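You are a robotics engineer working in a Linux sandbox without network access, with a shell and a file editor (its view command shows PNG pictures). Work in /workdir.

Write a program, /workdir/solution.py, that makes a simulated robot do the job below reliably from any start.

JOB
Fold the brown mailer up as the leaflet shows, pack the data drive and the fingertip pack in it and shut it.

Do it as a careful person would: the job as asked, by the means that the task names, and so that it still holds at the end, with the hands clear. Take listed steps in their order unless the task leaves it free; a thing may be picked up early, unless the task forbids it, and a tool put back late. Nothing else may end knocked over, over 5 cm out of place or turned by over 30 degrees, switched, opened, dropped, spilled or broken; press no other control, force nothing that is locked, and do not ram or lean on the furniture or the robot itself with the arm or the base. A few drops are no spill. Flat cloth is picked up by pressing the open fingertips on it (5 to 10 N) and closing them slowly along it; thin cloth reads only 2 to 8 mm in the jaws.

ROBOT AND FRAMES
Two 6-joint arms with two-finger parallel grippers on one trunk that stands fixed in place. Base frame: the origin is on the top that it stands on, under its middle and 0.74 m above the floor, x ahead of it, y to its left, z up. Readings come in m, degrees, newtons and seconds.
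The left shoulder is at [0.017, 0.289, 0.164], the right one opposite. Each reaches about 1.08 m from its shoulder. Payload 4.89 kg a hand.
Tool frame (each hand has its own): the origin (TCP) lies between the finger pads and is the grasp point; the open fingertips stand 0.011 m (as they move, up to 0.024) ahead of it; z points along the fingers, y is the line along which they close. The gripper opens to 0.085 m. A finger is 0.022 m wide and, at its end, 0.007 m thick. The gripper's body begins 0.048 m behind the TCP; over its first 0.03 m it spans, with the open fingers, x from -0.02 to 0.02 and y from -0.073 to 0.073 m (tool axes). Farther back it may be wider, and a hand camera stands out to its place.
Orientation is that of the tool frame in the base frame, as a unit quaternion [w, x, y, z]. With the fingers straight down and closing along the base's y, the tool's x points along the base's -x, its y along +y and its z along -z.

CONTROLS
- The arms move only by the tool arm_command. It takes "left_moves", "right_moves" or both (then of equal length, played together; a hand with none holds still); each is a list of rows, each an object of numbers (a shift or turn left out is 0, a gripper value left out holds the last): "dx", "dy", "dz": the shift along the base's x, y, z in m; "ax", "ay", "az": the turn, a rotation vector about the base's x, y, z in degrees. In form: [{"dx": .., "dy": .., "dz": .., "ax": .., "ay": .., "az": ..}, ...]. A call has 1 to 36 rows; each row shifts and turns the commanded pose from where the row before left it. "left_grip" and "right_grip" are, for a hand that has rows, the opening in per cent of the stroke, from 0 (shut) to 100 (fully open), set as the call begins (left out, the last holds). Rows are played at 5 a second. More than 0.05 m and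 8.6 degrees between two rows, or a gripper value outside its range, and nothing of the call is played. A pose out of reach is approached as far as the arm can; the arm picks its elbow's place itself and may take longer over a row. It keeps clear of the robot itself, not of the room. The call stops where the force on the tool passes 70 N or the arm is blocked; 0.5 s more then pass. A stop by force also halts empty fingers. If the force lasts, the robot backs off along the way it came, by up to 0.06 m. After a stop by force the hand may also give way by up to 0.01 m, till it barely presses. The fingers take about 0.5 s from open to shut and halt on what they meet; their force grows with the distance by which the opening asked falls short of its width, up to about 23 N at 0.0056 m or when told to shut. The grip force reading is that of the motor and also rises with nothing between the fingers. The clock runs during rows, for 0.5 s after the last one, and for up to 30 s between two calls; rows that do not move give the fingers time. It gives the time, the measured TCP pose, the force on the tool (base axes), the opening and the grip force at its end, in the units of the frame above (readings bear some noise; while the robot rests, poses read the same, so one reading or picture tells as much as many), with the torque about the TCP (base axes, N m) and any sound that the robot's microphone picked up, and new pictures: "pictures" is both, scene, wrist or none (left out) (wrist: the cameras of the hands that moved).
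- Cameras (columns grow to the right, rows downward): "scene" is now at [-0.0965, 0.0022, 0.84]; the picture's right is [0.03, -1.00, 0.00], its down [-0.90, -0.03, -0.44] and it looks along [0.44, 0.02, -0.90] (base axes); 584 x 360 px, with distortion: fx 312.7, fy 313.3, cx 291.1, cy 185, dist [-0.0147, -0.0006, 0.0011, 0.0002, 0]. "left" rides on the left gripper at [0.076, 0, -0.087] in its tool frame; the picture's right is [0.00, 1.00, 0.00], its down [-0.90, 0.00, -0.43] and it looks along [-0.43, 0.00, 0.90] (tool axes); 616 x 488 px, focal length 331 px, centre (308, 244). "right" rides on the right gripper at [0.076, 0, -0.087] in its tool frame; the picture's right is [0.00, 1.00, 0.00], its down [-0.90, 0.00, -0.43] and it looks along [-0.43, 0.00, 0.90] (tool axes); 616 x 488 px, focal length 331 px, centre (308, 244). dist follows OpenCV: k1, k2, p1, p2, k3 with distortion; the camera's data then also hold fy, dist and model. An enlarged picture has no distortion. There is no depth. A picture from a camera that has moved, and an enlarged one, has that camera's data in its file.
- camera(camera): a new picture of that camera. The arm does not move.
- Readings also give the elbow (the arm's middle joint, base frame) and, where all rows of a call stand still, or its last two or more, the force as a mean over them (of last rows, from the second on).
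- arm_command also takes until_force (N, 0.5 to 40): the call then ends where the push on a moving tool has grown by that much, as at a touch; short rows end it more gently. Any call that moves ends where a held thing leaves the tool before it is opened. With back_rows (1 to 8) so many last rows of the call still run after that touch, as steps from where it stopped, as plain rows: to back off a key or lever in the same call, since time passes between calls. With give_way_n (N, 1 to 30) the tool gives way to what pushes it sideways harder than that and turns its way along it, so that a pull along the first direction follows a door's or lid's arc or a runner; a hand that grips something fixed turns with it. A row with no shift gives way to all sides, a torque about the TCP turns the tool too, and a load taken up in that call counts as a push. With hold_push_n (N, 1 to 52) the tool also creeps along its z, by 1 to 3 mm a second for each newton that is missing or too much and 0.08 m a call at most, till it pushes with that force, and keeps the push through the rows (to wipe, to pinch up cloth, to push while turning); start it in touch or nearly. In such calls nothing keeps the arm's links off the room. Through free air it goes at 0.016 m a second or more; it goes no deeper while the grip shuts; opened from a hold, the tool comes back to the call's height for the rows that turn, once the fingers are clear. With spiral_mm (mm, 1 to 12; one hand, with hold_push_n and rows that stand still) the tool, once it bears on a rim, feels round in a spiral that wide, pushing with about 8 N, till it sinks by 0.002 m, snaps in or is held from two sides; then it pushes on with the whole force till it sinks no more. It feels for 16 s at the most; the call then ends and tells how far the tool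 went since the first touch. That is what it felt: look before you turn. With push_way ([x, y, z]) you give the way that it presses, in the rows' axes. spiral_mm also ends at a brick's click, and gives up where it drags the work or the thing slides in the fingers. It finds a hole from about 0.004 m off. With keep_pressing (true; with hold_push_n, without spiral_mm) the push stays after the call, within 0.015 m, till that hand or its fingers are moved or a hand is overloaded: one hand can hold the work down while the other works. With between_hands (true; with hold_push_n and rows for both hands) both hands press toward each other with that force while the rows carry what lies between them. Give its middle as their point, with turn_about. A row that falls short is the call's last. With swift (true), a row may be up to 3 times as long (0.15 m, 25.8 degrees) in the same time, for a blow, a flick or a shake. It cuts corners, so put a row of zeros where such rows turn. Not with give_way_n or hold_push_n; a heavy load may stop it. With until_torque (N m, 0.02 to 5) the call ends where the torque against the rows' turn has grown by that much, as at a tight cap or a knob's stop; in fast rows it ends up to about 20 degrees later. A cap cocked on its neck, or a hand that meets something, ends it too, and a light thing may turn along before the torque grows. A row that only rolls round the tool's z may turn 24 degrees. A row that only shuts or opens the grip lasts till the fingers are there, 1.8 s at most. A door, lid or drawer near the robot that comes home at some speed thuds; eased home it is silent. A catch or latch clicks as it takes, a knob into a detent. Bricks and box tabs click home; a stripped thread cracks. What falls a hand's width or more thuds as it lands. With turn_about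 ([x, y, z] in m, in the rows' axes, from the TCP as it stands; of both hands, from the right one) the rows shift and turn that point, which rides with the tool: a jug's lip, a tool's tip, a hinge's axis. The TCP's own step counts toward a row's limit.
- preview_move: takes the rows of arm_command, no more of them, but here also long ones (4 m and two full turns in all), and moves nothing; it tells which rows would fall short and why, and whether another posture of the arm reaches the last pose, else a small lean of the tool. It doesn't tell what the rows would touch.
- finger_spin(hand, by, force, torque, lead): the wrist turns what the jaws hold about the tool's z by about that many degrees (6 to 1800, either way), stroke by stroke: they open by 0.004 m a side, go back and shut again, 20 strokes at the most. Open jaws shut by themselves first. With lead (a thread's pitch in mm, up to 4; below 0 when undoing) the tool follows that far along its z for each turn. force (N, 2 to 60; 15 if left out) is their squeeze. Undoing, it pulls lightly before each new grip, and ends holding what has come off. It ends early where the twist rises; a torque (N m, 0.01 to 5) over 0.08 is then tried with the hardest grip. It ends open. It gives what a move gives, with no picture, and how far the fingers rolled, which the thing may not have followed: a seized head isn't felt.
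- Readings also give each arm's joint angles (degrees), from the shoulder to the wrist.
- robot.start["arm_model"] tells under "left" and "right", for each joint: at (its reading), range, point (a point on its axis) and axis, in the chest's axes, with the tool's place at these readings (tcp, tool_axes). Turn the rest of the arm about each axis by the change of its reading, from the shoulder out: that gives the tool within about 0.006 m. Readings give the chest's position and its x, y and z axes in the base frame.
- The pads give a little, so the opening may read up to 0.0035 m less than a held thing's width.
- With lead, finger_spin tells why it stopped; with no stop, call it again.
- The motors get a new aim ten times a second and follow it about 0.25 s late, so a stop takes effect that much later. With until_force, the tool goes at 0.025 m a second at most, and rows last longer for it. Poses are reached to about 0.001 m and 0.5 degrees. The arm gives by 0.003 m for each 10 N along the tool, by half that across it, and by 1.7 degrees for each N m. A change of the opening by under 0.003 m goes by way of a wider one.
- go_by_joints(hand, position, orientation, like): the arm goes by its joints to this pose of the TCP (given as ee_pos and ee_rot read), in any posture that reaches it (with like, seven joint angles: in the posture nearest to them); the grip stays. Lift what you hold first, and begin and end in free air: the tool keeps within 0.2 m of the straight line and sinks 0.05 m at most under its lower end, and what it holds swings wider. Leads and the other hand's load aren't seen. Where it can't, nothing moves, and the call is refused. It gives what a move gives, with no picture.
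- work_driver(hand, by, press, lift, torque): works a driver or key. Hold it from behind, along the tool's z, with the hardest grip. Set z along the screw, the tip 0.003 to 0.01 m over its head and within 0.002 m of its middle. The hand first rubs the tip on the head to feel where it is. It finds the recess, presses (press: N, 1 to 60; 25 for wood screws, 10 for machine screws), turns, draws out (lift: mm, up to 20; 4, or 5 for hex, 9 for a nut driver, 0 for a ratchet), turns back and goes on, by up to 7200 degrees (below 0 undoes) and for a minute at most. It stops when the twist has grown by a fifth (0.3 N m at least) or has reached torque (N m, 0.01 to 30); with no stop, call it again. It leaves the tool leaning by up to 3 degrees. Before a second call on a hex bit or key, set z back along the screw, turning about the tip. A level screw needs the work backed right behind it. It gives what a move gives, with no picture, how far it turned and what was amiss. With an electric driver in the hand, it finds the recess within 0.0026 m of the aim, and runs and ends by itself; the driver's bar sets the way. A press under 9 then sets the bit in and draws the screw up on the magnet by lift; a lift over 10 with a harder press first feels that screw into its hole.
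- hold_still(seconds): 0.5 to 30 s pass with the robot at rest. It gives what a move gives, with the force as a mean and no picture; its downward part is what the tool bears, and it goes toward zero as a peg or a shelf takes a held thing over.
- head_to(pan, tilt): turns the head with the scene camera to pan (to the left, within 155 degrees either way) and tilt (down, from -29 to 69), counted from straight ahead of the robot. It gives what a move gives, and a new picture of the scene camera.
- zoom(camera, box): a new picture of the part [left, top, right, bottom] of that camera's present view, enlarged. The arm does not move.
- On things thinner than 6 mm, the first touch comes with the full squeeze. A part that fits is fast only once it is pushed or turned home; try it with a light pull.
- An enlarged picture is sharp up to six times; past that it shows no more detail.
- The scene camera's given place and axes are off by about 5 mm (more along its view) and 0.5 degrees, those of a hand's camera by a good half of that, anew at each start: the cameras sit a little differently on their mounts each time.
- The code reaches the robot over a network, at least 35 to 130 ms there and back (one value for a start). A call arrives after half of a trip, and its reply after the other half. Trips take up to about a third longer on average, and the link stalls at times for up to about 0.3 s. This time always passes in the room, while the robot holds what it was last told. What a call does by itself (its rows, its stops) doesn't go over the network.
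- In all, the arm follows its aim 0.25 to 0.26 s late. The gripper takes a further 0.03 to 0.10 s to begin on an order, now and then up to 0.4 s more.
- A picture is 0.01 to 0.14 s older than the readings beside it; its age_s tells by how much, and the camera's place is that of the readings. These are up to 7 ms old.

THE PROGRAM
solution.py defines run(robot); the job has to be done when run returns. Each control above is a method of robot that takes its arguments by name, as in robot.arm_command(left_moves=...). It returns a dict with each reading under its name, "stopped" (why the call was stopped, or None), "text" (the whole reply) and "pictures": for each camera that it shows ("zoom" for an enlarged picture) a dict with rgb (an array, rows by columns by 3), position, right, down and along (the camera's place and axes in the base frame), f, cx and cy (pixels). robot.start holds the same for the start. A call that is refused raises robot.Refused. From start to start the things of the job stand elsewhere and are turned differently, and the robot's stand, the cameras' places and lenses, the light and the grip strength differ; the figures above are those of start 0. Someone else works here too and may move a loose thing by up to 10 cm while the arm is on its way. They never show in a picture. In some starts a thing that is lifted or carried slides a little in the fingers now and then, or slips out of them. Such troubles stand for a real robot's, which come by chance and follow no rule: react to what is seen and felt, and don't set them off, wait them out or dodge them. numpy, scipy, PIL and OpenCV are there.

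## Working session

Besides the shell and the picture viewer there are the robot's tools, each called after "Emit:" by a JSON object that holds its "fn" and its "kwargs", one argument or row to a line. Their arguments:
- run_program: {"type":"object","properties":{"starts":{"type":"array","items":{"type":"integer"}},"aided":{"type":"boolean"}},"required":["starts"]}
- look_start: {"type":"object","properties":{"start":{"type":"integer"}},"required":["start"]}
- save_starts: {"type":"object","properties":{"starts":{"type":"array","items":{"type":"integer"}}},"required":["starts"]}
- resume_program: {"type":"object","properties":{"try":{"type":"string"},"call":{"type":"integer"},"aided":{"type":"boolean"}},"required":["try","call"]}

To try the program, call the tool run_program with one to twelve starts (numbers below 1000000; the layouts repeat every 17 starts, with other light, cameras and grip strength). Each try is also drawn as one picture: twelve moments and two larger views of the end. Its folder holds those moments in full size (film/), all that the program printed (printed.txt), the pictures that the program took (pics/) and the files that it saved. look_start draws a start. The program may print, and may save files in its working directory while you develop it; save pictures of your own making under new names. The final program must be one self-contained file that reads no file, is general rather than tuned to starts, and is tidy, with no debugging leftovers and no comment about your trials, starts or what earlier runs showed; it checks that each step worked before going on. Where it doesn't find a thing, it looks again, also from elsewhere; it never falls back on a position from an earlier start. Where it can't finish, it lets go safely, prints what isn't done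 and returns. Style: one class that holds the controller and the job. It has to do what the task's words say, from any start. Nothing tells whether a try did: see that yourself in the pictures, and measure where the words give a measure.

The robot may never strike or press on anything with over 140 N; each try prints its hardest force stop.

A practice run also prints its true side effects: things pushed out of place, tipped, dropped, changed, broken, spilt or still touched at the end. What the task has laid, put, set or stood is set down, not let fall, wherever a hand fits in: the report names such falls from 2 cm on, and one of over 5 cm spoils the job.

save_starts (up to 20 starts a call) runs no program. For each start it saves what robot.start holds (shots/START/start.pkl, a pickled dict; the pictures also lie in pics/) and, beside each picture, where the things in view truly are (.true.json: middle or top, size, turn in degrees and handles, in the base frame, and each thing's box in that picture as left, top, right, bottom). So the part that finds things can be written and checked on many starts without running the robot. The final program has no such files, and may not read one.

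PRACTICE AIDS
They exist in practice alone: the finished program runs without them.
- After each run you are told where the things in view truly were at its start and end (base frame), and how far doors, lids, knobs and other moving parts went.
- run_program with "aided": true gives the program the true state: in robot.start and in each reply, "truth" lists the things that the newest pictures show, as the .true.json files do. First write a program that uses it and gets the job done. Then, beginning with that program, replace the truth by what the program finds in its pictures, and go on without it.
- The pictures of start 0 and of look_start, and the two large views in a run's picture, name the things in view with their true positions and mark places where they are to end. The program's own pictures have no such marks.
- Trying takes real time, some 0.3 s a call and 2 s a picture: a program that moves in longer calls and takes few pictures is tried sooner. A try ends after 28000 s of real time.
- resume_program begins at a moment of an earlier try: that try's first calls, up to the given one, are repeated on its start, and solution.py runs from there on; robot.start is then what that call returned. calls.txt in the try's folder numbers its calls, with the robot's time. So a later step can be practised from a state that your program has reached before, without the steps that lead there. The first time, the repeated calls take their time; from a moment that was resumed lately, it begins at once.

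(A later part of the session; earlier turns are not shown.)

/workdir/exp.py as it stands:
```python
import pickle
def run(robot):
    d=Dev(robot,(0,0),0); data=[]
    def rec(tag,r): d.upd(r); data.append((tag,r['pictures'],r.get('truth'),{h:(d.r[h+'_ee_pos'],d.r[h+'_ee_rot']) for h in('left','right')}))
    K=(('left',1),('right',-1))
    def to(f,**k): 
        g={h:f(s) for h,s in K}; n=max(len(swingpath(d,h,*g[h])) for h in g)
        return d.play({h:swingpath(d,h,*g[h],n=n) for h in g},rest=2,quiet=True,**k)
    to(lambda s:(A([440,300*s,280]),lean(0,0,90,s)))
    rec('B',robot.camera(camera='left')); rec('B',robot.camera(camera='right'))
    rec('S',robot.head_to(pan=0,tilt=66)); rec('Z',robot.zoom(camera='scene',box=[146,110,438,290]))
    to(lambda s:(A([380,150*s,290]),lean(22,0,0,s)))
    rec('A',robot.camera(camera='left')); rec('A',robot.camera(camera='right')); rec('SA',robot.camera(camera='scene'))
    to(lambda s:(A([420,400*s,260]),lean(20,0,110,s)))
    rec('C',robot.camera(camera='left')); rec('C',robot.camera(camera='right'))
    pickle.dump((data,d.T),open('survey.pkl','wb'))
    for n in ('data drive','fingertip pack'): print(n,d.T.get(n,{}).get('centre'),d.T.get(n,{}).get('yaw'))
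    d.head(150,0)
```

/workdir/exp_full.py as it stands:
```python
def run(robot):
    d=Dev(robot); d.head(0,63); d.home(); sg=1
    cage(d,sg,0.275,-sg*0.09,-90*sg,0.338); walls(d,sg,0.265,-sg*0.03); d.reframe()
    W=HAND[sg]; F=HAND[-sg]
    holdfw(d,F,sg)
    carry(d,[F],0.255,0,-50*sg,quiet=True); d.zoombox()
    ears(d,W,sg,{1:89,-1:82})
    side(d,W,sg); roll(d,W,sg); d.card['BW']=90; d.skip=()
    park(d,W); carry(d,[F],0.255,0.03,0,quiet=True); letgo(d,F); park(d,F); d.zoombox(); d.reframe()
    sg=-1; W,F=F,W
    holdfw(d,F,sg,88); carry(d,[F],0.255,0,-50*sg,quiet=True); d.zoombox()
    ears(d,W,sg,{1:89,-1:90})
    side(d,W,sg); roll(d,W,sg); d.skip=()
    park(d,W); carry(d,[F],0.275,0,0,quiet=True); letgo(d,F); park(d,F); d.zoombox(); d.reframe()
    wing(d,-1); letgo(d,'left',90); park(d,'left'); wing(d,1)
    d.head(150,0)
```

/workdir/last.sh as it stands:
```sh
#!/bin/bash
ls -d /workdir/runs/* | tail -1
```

Emit:
{"fn": "run_program", "kwargs": {
  "starts": [26,27,28,29,30,31,32,33],
  "aided": true
}}

```text
start 26: the program ran to its end; ended at 21 s after 13 calls; force stops 0; side effects: none; picture: runs/035_start26/film.png
truly, at the start (base frame, m): brown mailer middle [0.278, -0.025, 0.002], turned 79.0 degrees; data drive middle [0.257, -0.428, 0.008], turned -24.0 degrees; brown mailer inside top [0.274, -0.024, 0.003], turned 79.0 degrees; fingertip pack middle [0.127, 0.248, 0.01], turned -178.0 degrees; brown mailer right front ear middle [0.398, 0.09, 0.002], turned to -0.0 degrees (shut 90.0, open 0.0); brown mailer right inner wall middle [0.316, 0.181, 0.002], turned to 0.0 degrees (shut 90.0, open 0.0); brown mailer right wall top middle [0.31, 0.147, 0.002], turned to 0.0 degrees (shut 90.0, open 0.0);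 brown mailer right outer wall middle [0.304, 0.113, 0.002], turned to 0.0 degrees (shut 90.0, open 0.0); brown mailer left front ear middle [0.348, -0.175, 0.002], turned to -0.0 degrees (shut 90.0, open 0.0); brown mailer front wall middle [0.374, -0.043, 0.002], turned to 0.0 degrees (shut 90.0, open 0.0); brown mailer left inner wall middle [0.239, -0.23, 0.002], turned to 0.0 degrees (shut 90.0, open 0.0); brown mailer left wall top middle [0.245, -0.197, 0.002], turned to 0.0 degrees (shut 90.0, open 0.0)
truly, at the end (base frame, m): brown mailer middle [0.278, -0.025, 0.002], turned 79.0 degrees; data drive middle [0.257, -0.428, 0.008], turned -24.0 degrees; brown mailer inside top [0.274, -0.024, 0.003], turned 79.0 degrees; fingertip pack middle [0.127, 0.248, 0.01], turned -178.0 degrees; brown mailer left front ear middle [0.348, -0.175, 0.002], turned to -0.0 degrees (shut 90.0, open 0.0); brown mailer right inner wall middle [0.316, 0.181, 0.002], turned to 0.0 degrees (shut 90.0, open 0.0); brown mailer left inner wall middle [0.239, -0.23, 0.002], turned to 0.0 degrees (shut 90.0, open 0.0); brown mailer left wall top middle [0.245, -0.197, 0.002], turned to 0.0 degrees (shut 90.0, open 0.0); brown mailer right wall top middle [0.31, 0.147, 0.002], turned to 0.0 degrees (shut 90.0, open 0.0); brown mailer left outer wall middle [0.252, -0.162, 0.002], turned to 0.0 degrees (shut 90.0, open 0.0); brown mailer right outer wall middle [0.304, 0.113, 0.002], turned to 0.0 degrees (shut 90.0, open 0.0); brown mailer right front ear middle [0.398, 0.09, 0.002], turned to -0.0 degrees (shut 90.0, open 0.0); brown mailer right back ear middle [0.208, 0.126, 0.002], turned to 0.0 degrees (shut 90.0, open 0.0); brown mailer front wall middle [0.374, -0.043, 0.002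], turned to 0.0 degrees (shut 90.0, open 0.0)
truly, parts that move: brown mailer right front ear turns from 90 (shut) to 0 (open) degrees: -0 at the start, -0 to -0 on the way, -0 at the end; brown mailer right inner wall turns from 90 (shut) to 0 (open) degrees: 0 at the start, 0 to 0 on the way, 0 at the end; brown mailer right wall top turns from 90 (shut) to 0 (open) degrees: 0 at the start, 0 to 0 on the way, 0 at the end; brown mailer right outer wall turns from 90 (shut) to 0 (open) degrees: 0 at the start, 0 to 0 on the way, 0 at the end; brown mailer left front ear turns from 90 (shut) to 0 (open) degrees: -0 at the start, -0 to -0 on the way, -0 at the end; brown mailer front wall turns from 90 (shut) to 0 (open) degrees: 0 at the start, 0 to 0 on the way, 0 at the end; brown mailer left inner wall turns from 90 (shut) to 0 (open) degrees: 0 at the start, 0 to 0 on the way, 0 at the end; brown mailer left wall top turns from 90 (shut) to 0 (open) degrees: 0 at the start, 0 to 0 on the way, 0 at the end
data drive [0.257, -0.428, 0.008] -24.0
fingertip pack [0.127, 0.248, 0.01] -178.0

start 27: the program ran to its end; ended at 21 s after 13 calls; force stops 0; side effects: none; picture: runs/035_start27/film.png
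truly, at the start (base frame, m): brown mailer middle [0.24, -0.012, 0.002], turned 82.0 degrees; data drive middle [0.251, -0.317, 0.008], turned -144.0 degrees; brown mailer inside top [0.236, -0.012, 0.003], turned 82.0 degrees; fingertip pack middle [0.199, 0.273, 0.01], turned -169.0 degrees; brown mailer right front ear middle [0.355, 0.107, 0.002], turned to -0.0 degrees (shut 90.0, open 0.0); brown mailer right inner wall middle [0.27, 0.195, 0.002], turned to 0.0 degrees (shut 90.0, open 0.0); brown mailer front wall middle [0.337, -0.026, 0.002], turned to 0.0 degrees (shut 90.0, open 0.0); brown mailer right wall top middle [0.265, 0.161, 0.002], turned to 0.0 degrees (shut 90.0, open 0.0); brown mailer right outer wall middle [0.26, 0.126, 0.002], turned to 0.0 degrees (shut 90.0, open 0.0)
truly, at the end (base frame, m): brown mailer middle [0.24, -0.012, 0.002], turned 82.0 degrees; data drive middle [0.251, -0.317, 0.008], turned -144.0 degrees; brown mailer inside top [0.236, -0.012, 0.003], turned 82.0 degrees; fingertip pack middle [0.199, 0.273, 0.01], turned -169.0 degrees; brown mailer right inner wall middle [0.27, 0.195, 0.002], turned to 0.0 degrees (shut 90.0, open 0.0); brown mailer left front ear middle [0.317, -0.16, 0.002], turned to -0.0 degrees (shut 90.0, open 0.0); brown mailer left inner wall middle [0.21, -0.219, 0.002], turned to 0.0 degrees (shut 90.0, open 0.0); brown mailer right wall top middle [0.265, 0.161, 0.002], turned to 0.0 degrees (shut 90.0, open 0.0); brown mailer left wall top middle [0.215, -0.185, 0.002], turned to 0.0 degrees (shut 90.0, open 0.0); brown mailer right front ear middle [0.355, 0.107, 0.002], turned to -0.0 degrees (shut 90.0, open 0.0); brown mailer right outer wall middle [0.26, 0.126, 0.002], turned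 to 0.0 degrees (shut 90.0, open 0.0); brown mailer left outer wall middle [0.22, -0.151, 0.002], turned to 0.0 degrees (shut 90.0, open 0.0)
truly, parts that move: brown mailer right front ear turns from 90 (shut) to 0 (open) degrees: -0 at the start, -0 to -0 on the way, -0 at the end; brown mailer right inner wall turns from 90 (shut) to 0 (open) degrees: 0 at the start, 0 to 0 on the way, 0 at the end; brown mailer front wall turns from 90 (shut) to 0 (open) degrees: 0 at the start, 0 to 0 on the way, 0 at the end; brown mailer right wall top turns from 90 (shut) to 0 (open) degrees: 0 at the start, 0 to 0 on the way, 0 at the end; brown mailer right outer wall turns from 90 (shut) to 0 (open) degrees: 0 at the start, 0 to 0 on the way, 0 at the end; brown mailer left front ear turns from 90 (shut) to 0 (open) degrees: -0 at the start, -0 to -0 on the way, -0 at the end; brown mailer left inner wall turns from 90 (shut) to 0 (open) degrees: 0 at the start, 0 to 0 on the way, 0 at the end; brown mailer left wall top turns from 90 (shut) to 0 (open) degrees: 0 at the start, 0 to 0 on the way, 0 at the end
data drive [0.251, -0.317, 0.008] -144.0
fingertip pack [0.199, 0.273, 0.01] -169.0

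start 28: the program ran to its end; ended at 21 s after 13 calls; force stops 0; side effects: none; picture: runs/035_start28/film.png
truly, at the start (base frame, m): brown mailer middle [0.17, -0.001, 0.002], turned 79.0 degrees; data drive middle [0.241, -0.348, 0.008], turned 160.0 degrees; brown mailer inside top [0.166, 0.0, 0.003], turned 79.0 degrees; fingertip pack middle [0.04, 0.245, 0.01], turned 109.0 degrees
truly, at the end (base frame, m): brown mailer middle [0.17, -0.001, 0.002], turned 79.0 degrees; data drive middle [0.241, -0.348, 0.008], turned 160.0 degrees; brown mailer inside top [0.166, 0.0, 0.003], turned 79.0 degrees; fingertip pack middle [0.04, 0.245, 0.01], turned 109.0 degrees; brown mailer right inner wall middle [0.211, 0.204, 0.002], turned to 0.0 degrees (shut 90.0, open 0.0); brown mailer left front ear middle [0.239, -0.152, 0.002], turned to -0.0 degrees (shut 90.0, open 0.0); brown mailer right wall top middle [0.204, 0.17, 0.002], turned to 0.0 degrees (shut 90.0, open 0.0); brown mailer right front ear middle [0.291, 0.112, 0.002], turned to -0.0 degrees (shut 90.0, open 0.0); brown mailer right outer wall middle [0.197, 0.136, 0.002], turned to 0.0 degrees (shut 90.0, open 0.0); brown mailer left inner wall middle [0.13, -0.206, 0.002], turned to 0.0 degrees (shut 90.0, open 0.0); brown mailer left wall top middle [0.136, -0.173, 0.002], turned to 0.0 degrees (shut 90.0, open 0.0)
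truly, parts that move: brown mailer right front ear turns from 90 (shut) to 0 (open) degrees: -0 at the start, -0 to -0 on the way, -0 at the end; brown mailer right inner wall turns from 90 (shut) to 0 (open) degrees: 0 at the start, 0 to 0 on the way, 0 at the end; brown mailer left front ear turns from 90 (shut) to 0 (open) degrees: -0 at the start, -0 to -0 on the way, -0 at the end; brown mailer right wall top turns from 90 (shut) to 0 (open) degrees: 0 at the start, 0 to 0 on the way, 0 at the end; brown mailer right outer wall turns from 90 (shut) to 0 (open) degrees: 0 at the start, 0 to 0 on the way, 0 at the end; brown mailer left inner wall turns from 90 (shut) to 0 (open) degrees: 0 at the start, 0 to 0 on the way, 0 at the end; brown mailer left wall top turns from 90 (shut) to 0 (open) degrees: 0 at the start, 0 to 0 on the way, 0 at the end; brown mailer front wall turns from 90 (shut) to 0 (open) degrees: 0 at the start, 0 to 0 on the way, 0 at the end
data drive [0.241, -0.348, 0.008] 160.0
fingertip pack [0.04, 0.245, 0.01] 109.0

start 29: the program ran to its end; ended at 21 s after 13 calls; force stops 0; side effects: none; picture: runs/035_start29/film.png
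truly, at the start (base frame, m): brown mailer middle [0.277, -0.054, 0.002], turned 100.0 degrees; data drive middle [0.153, -0.307, 0.008], turned -16.0 degrees; brown mailer inside top [0.273, -0.055, 0.003], turned 100.0 degrees; fingertip pack middle [0.187, 0.296, 0.01], turned 29.0 degrees; brown mailer right front ear middle [0.348, 0.096, 0.002], turned to -0.0 degrees (shut 90.0, open 0.0); brown mailer front wall middle [0.374, -0.036, 0.002], turned to 0.0 degrees (shut 90.0, open 0.0)
truly, at the end (base frame, m): brown mailer middle [0.277, -0.054, 0.002], turned 100.0 degrees; data drive middle [0.153, -0.307, 0.008], turned -16.0 degrees; brown mailer inside top [0.273, -0.055, 0.003], turned 100.0 degrees; fingertip pack middle [0.187, 0.296, 0.01], turned 29.0 degrees; brown mailer left inner wall middle [0.315, -0.26, 0.002], turned to 0.0 degrees (shut 90.0, open 0.0); brown mailer left wall top middle [0.309, -0.226, 0.002], turned to 0.0 degrees (shut 90.0, open 0.0); brown mailer left front ear middle [0.397, -0.169, 0.002], turned to -0.0 degrees (shut 90.0, open 0.0); brown mailer left outer wall middle [0.302, -0.192, 0.002], turned to 0.0 degrees (shut 90.0, open 0.0); brown mailer left back ear middle [0.206, -0.204, 0.002], turned to 0.0 degrees (shut 90.0, open 0.0); brown mailer right inner wall middle [0.24, 0.152, 0.002], turned to 0.0 degrees (shut 90.0, open 0.0); brown mailer right front ear middle [0.348, 0.096, 0.002], turned to -0.0 degrees (shut 90.0, open 0.0); brown mailer right wall top middle [0.246, 0.118, 0.002], turned to 0.0 degrees (shut 90.0, open 0.0); brown mailer right outer wall middle [0.252, 0.084, 0.002], turned to 0.0 degrees (shut 90.0, open 0.0); brown mailer front wall middle [0.374, -0.036, 0.002], turned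 to 0.0 degrees (shut 90.0, open 0.0)
truly, parts that move: brown mailer right front ear turns from 90 (shut) to 0 (open) degrees: -0 at the start, -0 to -0 on the way, -0 at the end; brown mailer front wall turns from 90 (shut) to 0 (open) degrees: 0 at the start, 0 to 0 on the way, 0 at the end; brown mailer left inner wall turns from 90 (shut) to 0 (open) degrees: 0 at the start, 0 to 0 on the way, 0 at the end; brown mailer left front ear turns from 90 (shut) to 0 (open) degrees: -0 at the start, -0 to -0 on the way, -0 at the end; brown mailer left wall top turns from 90 (shut) to 0 (open) degrees: 0 at the start, 0 to 0 on the way, 0 at the end; brown mailer left outer wall turns from 90 (shut) to 0 (open) degrees: 0 at the start, 0 to 0 on the way, 0 at the end; brown mailer right inner wall turns from 90 (shut) to 0 (open) degrees: 0 at the start, 0 to 0 on the way, 0 at the end; brown mailer left back ear turns from 90 (shut) to 0 (open) degrees: 0 at the start, 0 to 0 on the way, 0 at the end
data drive [0.153, -0.307, 0.008] -16.0
fingertip pack [0.187, 0.296, 0.01] 29.0

start 30: the program ran to its end; ended at 21 s after 13 calls; force stops 0; side effects: none; picture: runs/035_start30/film.png
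truly, at the start (base frame, m): brown mailer middle [0.251, -0.004, 0.002], turned 70.0 degrees; data drive middle [0.196, -0.36, 0.008], turned -24.0 degrees; brown mailer inside top [0.247, -0.003, 0.003], turned 70.0 degrees; fingertip pack middle [0.233, 0.412, 0.01], turned -20.0 degrees; brown mailer front wall middle [0.343, -0.038, 0.002], turned to 0.0 degrees (shut 90.0, open 0.0); brown mailer left front ear middle [0.296, -0.164, 0.002], turned to -0.0 degrees (shut 90.0, open 0.0); brown mailer right inner wall middle [0.322, 0.192, 0.002], turned to 0.0 degrees (shut 90.0, open 0.0); brown mailer right front ear middle [0.387, 0.09, 0.002], turned to -0.0 degrees (shut 90.0, open 0.0); brown mailer right wall top middle [0.31, 0.16, 0.002], turned to 0.0 degrees (shut 90.0, open 0.0); brown mailer right outer wall middle [0.298, 0.127, 0.002], turned to 0.0 degrees (shut 90.0, open 0.0)
truly, at the end (base frame, m): brown mailer middle [0.251, -0.004, 0.002], turned 70.0 degrees; data drive middle [0.196, -0.36, 0.008], turned -24.0 degrees; brown mailer inside top [0.247, -0.003, 0.003], turned 70.0 degrees; fingertip pack middle [0.233, 0.412, 0.01], turned -20.0 degrees; brown mailer right inner wall middle [0.322, 0.192, 0.002], turned to 0.0 degrees (shut 90.0, open 0.0); brown mailer right wall top middle [0.31, 0.16, 0.002], turned to 0.0 degrees (shut 90.0, open 0.0); brown mailer left front ear middle [0.296, -0.164, 0.002], turned to -0.0 degrees (shut 90.0, open 0.0); brown mailer right outer wall middle [0.298, 0.127, 0.002], turned to 0.0 degrees (shut 90.0, open 0.0); brown mailer left inner wall middle [0.18, -0.201, 0.002], turned to 0.0 degrees (shut 90.0, open 0.0); brown mailer right front ear middle [0.387, 0.09, 0.002], turned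 to -0.0 degrees (shut 90.0, open 0.0); brown mailer left wall top middle [0.191, -0.169, 0.002], turned to 0.0 degrees (shut 90.0, open 0.0); brown mailer right back ear middle [0.205, 0.155, 0.002], turned to 0.0 degrees (shut 90.0, open 0.0); brown mailer left outer wall middle [0.203, -0.136, 0.002], turned to 0.0 degrees (shut 90.0, open 0.0)
truly, parts that move: brown mailer front wall turns from 90 (shut) to 0 (open) degrees: 0 at the start, 0 to 0 on the way, 0 at the end; brown mailer left front ear turns from 90 (shut) to 0 (open) degrees: -0 at the start, -0 to -0 on the way, -0 at the end; brown mailer right inner wall turns from 90 (shut) to 0 (open) degrees: 0 at the start, 0 to 0 on the way, 0 at the end; brown mailer right front ear turns from 90 (shut) to 0 (open) degrees: -0 at the start, -0 to -0 on the way, -0 at the end; brown mailer right wall top turns from 90 (shut) to 0 (open) degrees: 0 at the start, 0 to 0 on the way, 0 at the end; brown mailer right outer wall turns from 90 (shut) to 0 (open) degrees: 0 at the start, 0 to 0 on the way, 0 at the end; brown mailer right back ear turns from 90 (shut) to 0 (open) degrees: 0 at the start, 0 to 0 on the way, 0 at the end; brown mailer left inner wall turns from 90 (shut) to 0 (open) degrees: 0 at the start, 0 to 0 on the way, 0 at the end
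data drive [0.196, -0.36, 0.008] -24.0
fingertip pack [0.233, 0.412, 0.01] -20.0

start 31: the program ran to its end; ended at 21 s after 13 calls; force stops 0; side effects: none; picture: runs/035_start31/film.png
truly, at the start (base frame, m): brown mailer middle [0.258, 0.024, 0.002], turned 106.0 degrees; data drive middle [0.272, -0.331, 0.008], turned 65.0 degrees; brown mailer inside top [0.254, 0.023, 0.003], turned 106.0 degrees; fingertip pack middle [0.284, 0.338, 0.01], turned -145.0 degrees; brown mailer left front ear middle [0.388, -0.08, 0.002], turned to -0.0 degrees (shut 90.0, open 0.0); brown mailer left inner wall middle [0.315, -0.177, 0.002], turned to 0.0 degrees (shut 90.0, open 0.0); brown mailer left wall top middle [0.306, -0.144, 0.002], turned to 0.0 degrees (shut 90.0, open 0.0); brown mailer left outer wall middle [0.296, -0.111, 0.002], turned to 0.0 degrees (shut 90.0, open 0.0); brown mailer front wall middle [0.352, 0.051, 0.002], turned to 0.0 degrees (shut 90.0, open 0.0)
truly, at the end (base frame, m): brown mailer middle [0.258, 0.024, 0.002], turned 106.0 degrees; data drive middle [0.272, -0.331, 0.008], turned 65.0 degrees; brown mailer inside top [0.254, 0.023, 0.003], turned 106.0 degrees; fingertip pack middle [0.284, 0.338, 0.01], turned -145.0 degrees; brown mailer left inner wall middle [0.315, -0.177, 0.002], turned to 0.0 degrees (shut 90.0, open 0.0); brown mailer right front ear middle [0.315, 0.18, 0.002], turned to -0.0 degrees (shut 90.0, open 0.0); brown mailer left wall top middle [0.306, -0.144, 0.002], turned to 0.0 degrees (shut 90.0, open 0.0); brown mailer right inner wall middle [0.202, 0.226, 0.002], turned to 0.0 degrees (shut 90.0, open 0.0); brown mailer right wall top middle [0.211, 0.193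, 0.002], turned to 0.0 degrees (shut 90.0, open 0.0); brown mailer left outer wall middle [0.296, -0.111, 0.002], turned to 0.0 degrees (shut 90.0, open 0.0); brown mailer right outer wall middle [0.221, 0.159, 0.002], turned to 0.0 degrees (shut 90.0, open 0.0); brown mailer left front ear middle [0.388, -0.08, 0.002], turned to -0.0 degrees (shut 90.0, open 0.0); brown mailer left back ear middle [0.202, -0.132, 0.002], turned to 0.0 degrees (shut 90.0, open 0.0); brown mailer front wall middle [0.352, 0.051, 0.002], turned to 0.0 degrees (shut 90.0, open 0.0)
truly, parts that move: brown mailer left front ear turns from 90 (shut) to 0 (open) degrees: -0 at the start, -0 to -0 on the way, -0 at the end; brown mailer left inner wall turns from 90 (shut) to 0 (open) degrees: 0 at the start, 0 to 0 on the way, 0 at the end; brown mailer left wall top turns from 90 (shut) to 0 (open) degrees: 0 at the start, 0 to 0 on the way, 0 at the end; brown mailer left outer wall turns from 90 (shut) to 0 (open) degrees: 0 at the start, 0 to 0 on the way, 0 at the end; brown mailer front wall turns from 90 (shut) to 0 (open) degrees: 0 at the start, 0 to 0 on the way, 0 at the end; brown mailer right front ear turns from 90 (shut) to 0 (open) degrees: -0 at the start, -0 to -0 on the way, -0 at the end; brown mailer right inner wall turns from 90 (shut) to 0 (open) degrees: 0 at the start, 0 to 0 on the way, 0 at the end; brown mailer right wall top turns from 90 (shut) to 0 (open) degrees: 0 at the start, 0 to 0 on the way, 0 at the end
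data drive [0.272, -0.331, 0.008] 65.0
fingertip pack [0.284, 0.338, 0.01] -145.0

start 32: the program ran to its end; ended at 21 s after 13 calls; force stops 0; side effects: none; picture: runs/035_start32/film.png
truly, at the start (base frame, m): brown mailer middle [0.281, 0.009, 0.002], turned 118.0 degrees; data drive middle [0.227, -0.351, 0.008], turned 53.0 degrees; brown mailer inside top [0.277, 0.007, 0.003], turned 118.0 degrees; fingertip pack middle [0.2, 0.316, 0.01], turned -92.0 degrees; brown mailer left inner wall middle [0.378, -0.176, 0.002], turned to 0.0 degrees (shut 90.0, open 0.0); brown mailer left wall top middle [0.362, -0.146, 0.002], turned to 0.0 degrees (shut 90.0, open 0.0); brown mailer left front ear middle [0.429, -0.065, 0.002], turned to -0.0 degrees (shut 90.0, open 0.0); brown mailer left outer wall middle [0.346, -0.115, 0.002], turned to 0.0 degrees (shut 90.0, open 0.0); brown mailer right front ear middle [0.303, 0.174, 0.002], turned to -0.0 degrees (shut 90.0, open 0.0); brown mailer front wall middle [0.367, 0.055, 0.002], turned to 0.0 degrees (shut 90.0, open 0.0); brown mailer left back ear middle [0.258, -0.155, 0.002], turned to 0.0 degrees (shut 90.0, open 0.0); brown mailer right outer wall middle [0.215, 0.133, 0.002], turned to 0.0 degrees (shut 90.0, open 0.0); brown mailer right wall top middle [0.199, 0.164, 0.002], turned to 0.0 degrees (shut 90.0, open 0.0); brown mailer right inner wall middle [0.183, 0.194, 0.002], turned to 0.0 degrees (shut 90.0, open 0.0)
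truly, at the end (base frame, m): brown mailer middle [0.281, 0.009, 0.002], turned 118.0 degrees; data drive middle [0.227, -0.351, 0.008], turned 53.0 degrees; brown mailer inside top [0.277, 0.007, 0.003], turned 118.0 degrees; fingertip pack middle [0.2, 0.316, 0.01], turned -92.0 degrees; brown mailer left inner wall middle [0.378, -0.176, 0.002], turned to 0.0 degrees (shut 90.0, open 0.0); brown mailer right front ear middle [0.303, 0.174, 0.002], turned to -0.0 degrees (shut 90.0, open 0.0); brown mailer left wall top middle [0.362, -0.146, 0.002], turned to 0.0 degrees (shut 90.0, open 0.0); brown mailer left back ear middle [0.258, -0.155, 0.002], turned to 0.0 degrees (shut 90.0, open 0.0); brown mailer left outer wall middle [0.346, -0.115, 0.002], turned to 0.0 degrees (shut 90.0, open 0.0); brown mailer right inner wall middle [0.183, 0.194, 0.002], turned to 0.0 degrees (shut 90.0, open 0.0); brown mailer right wall top middle [0.199, 0.164, 0.002], turned to 0.0 degrees (shut 90.0, open 0.0); brown mailer left lid wing middle [0.163, -0.189, 0.002], turned to 0.0 degrees (shut 90.0, open 0.0); brown mailer left front ear middle [0.429, -0.065, 0.002], turned to -0.0 degrees (shut 90.0, open 0.0); brown mailer right outer wall middle [0.215, 0.133, 0.002], turned to 0.0 degrees (shut 90.0, open 0.0); brown mailer front wall middle [0.367, 0.055, 0.002], turned to 0.0 degrees (shut 90.0, open 0.0)
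truly, parts that move: brown mailer left inner wall turns from 90 (shut) to 0 (open) degrees: 0 at the start, 0 to 0 on the way, 0 at the end; brown mailer left wall top turns from 90 (shut) to 0 (open) degrees: 0 at the start, 0 to 0 on the way, 0 at the end; brown mailer left front ear turns from 90 (shut) to 0 (open) degrees: -0 at the start, -0 to -0 on the way, -0 at the end; brown mailer left outer wall turns from 90 (shut) to 0 (open) degrees: 0 at the start, 0 to 0 on the way, 0 at the end; brown mailer right front ear turns from 90 (shut) to 0 (open) degrees: -0 at the start, -0 to -0 on the way, -0 at the end; brown mailer front wall turns from 90 (shut) to 0 (open) degrees: 0 at the start, 0 to 0 on the way, 0 at the end; brown mailer left back ear turns from 90 (shut) to 0 (open) degrees: 0 at the start, 0 to 0 on the way, 0 at the end; brown mailer right outer wall turns from 90 (shut) to 0 (open) degrees: 0 at the start, 0 to 0 on the way, 0 at the end
data drive [0.227, -0.351, 0.008] 53.0
fingertip pack [0.2, 0.316, 0.01] -92.0

start 33: the program ran to its end; ended at 21 s after 13 calls; force stops 0; side effects: none; picture: runs/035_start33/film.png
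truly, at the start (base frame, m): brown mailer middle [0.255, -0.044, 0.002], turned 102.0 degrees; data drive middle [0.276, -0.39, 0.008], turned 60.0 degrees; brown mailer inside top [0.251, -0.045, 0.003], turned 102.0 degrees; fingertip pack middle [0.19, 0.277, 0.01], turned -52.0 degrees; brown mailer left front ear middle [0.378, -0.155, 0.002], turned to -0.0 degrees (shut 90.0, open 0.0); brown mailer left inner wall middle [0.3, -0.248, 0.002], turned to 0.0 degrees (shut 90.0, open 0.0); brown mailer left wall top middle [0.293, -0.215, 0.002], turned to 0.0 degrees (shut 90.0, open 0.0); brown mailer left outer wall middle [0.285, -0.181, 0.002], turned to 0.0 degrees (shut 90.0, open 0.0); brown mailer right front ear middle [0.321, 0.108, 0.002], turned to -0.0 degrees (shut 90.0, open 0.0); brown mailer front wall middle [0.351, -0.023, 0.002], turned to 0.0 degrees (shut 90.0, open 0.0)
truly, at the end (base frame, m): brown mailer middle [0.255, -0.044, 0.002], turned 102.0 degrees; data drive middle [0.276, -0.39, 0.008], turned 60.0 degrees; brown mailer inside top [0.251, -0.045, 0.003], turned 102.0 degrees; fingertip pack middle [0.19, 0.277, 0.01], turned -52.0 degrees; brown mailer left inner wall middle [0.3, -0.248, 0.002], turned to 0.0 degrees (shut 90.0, open 0.0); brown mailer left wall top middle [0.293, -0.215, 0.002], turned to 0.0 degrees (shut 90.0, open 0.0); brown mailer left front ear middle [0.378, -0.155, 0.002], turned to -0.0 degrees (shut 90.0, open 0.0); brown mailer left outer wall middle [0.285, -0.181, 0.002], turned to 0.0 degrees (shut 90.0, open 0.0); brown mailer left back ear middle [0.189, -0.196, 0.002], turned to 0.0 degrees (shut 90.0, open 0.0); brown mailer right front ear middle [0.321, 0.108, 0.002], turned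 to -0.0 degrees (shut 90.0, open 0.0); brown mailer right inner wall middle [0.211, 0.16, 0.002], turned to 0.0 degrees (shut 90.0, open 0.0); brown mailer right wall top middle [0.218, 0.127, 0.002], turned to 0.0 degrees (shut 90.0, open 0.0); brown mailer right outer wall middle [0.225, 0.093, 0.002], turned to 0.0 degrees (shut 90.0, open 0.0)
truly, parts that move: brown mailer left front ear turns from 90 (shut) to 0 (open) degrees: -0 at the start, -0 to -0 on the way, -0 at the end; brown mailer left inner wall turns from 90 (shut) to 0 (open) degrees: 0 at the start, 0 to 0 on the way, 0 at the end; brown mailer left wall top turns from 90 (shut) to 0 (open) degrees: 0 at the start, 0 to 0 on the way, 0 at the end; brown mailer left outer wall turns from 90 (shut) to 0 (open) degrees: 0 at the start, 0 to 0 on the way, 0 at the end; brown mailer right front ear turns from 90 (shut) to 0 (open) degrees: -0 at the start, -0 to -0 on the way, -0 at the end; brown mailer front wall turns from 90 (shut) to 0 (open) degrees: 0 at the start, 0 to 0 on the way, 0 at the end; brown mailer right inner wall turns from 90 (shut) to 0 (open) degrees: 0 at the start, 0 to 0 on the way, 0 at the end; brown mailer left back ear turns from 90 (shut) to 0 (open) degrees: 0 at the start, 0 to 0 on the way, 0 at the end
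data drive [0.276, -0.39, 0.008] 60.0
fingertip pack [0.19, 0.277, 0.01] -52.0
```

```bash
cd /workdir; ls runs | tail -18; ls $(./last.sh)
```

```text
033_start11
034_start17
034_start18
034_start19
034_start20
034_start21
034_start22
034_start23
034_start24
034_start25
035_start26
035_start27
035_start28
035_start29
035_start30
035_start31
035_start32
035_start33
calls.txt
film
film.png
pics
printed.txt
solution.py
survey.pkl
```

```bash
cd /workdir; ls; wc -l lib.py exp.py exp_full.py dry.py arm.py geo.py edge.py
```

```text
__pycache__
arm.py
dry.py
edge.py
exp.py
exp_full.py
exp_side1.py
fitprev.py
geo.py
last.sh
lib.py
lib_v2.py
mk.sh
mont.py
pics
rect.py
runs
shots
solution.py
start0
tmp
creep saturates: rest=0.595*max after ~8 s hold (130->77).
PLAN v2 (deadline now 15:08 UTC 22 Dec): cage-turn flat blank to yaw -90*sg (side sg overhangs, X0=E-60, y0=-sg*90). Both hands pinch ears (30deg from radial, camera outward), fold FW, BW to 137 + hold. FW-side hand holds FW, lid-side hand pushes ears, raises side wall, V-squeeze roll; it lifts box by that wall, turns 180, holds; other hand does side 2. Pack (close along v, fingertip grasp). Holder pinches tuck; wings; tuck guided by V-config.
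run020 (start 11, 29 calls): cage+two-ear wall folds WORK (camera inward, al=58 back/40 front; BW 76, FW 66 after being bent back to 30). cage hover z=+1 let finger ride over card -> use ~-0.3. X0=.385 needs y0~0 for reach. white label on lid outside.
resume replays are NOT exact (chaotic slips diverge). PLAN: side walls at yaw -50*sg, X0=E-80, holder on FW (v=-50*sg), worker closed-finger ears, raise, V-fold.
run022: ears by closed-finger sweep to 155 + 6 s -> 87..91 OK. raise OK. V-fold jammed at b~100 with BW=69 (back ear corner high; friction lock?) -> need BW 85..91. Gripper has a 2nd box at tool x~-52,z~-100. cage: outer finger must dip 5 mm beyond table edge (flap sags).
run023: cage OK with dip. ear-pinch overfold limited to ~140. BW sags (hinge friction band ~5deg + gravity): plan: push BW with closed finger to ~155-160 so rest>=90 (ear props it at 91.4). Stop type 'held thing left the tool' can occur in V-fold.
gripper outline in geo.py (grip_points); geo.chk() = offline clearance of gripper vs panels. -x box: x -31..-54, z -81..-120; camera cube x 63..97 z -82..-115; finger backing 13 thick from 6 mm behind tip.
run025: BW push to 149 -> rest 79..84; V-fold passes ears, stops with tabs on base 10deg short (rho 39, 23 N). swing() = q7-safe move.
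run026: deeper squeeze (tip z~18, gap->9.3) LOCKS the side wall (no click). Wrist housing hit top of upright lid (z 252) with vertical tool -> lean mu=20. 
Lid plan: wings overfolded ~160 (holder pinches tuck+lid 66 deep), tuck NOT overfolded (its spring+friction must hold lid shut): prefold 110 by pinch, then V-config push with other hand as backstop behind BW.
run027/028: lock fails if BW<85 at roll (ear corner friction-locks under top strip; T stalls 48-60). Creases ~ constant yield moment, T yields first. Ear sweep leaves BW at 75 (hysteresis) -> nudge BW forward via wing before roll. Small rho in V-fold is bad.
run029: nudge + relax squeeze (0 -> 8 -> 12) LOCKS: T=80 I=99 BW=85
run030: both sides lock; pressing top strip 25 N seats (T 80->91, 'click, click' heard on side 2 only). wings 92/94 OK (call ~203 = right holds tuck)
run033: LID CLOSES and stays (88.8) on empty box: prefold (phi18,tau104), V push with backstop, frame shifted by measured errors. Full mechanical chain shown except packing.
  307 lib.py
   18 exp.py
   16 exp_full.py
   86 dry.py
   55 arm.py
   59 geo.py
    7 edge.py
  548 total
```

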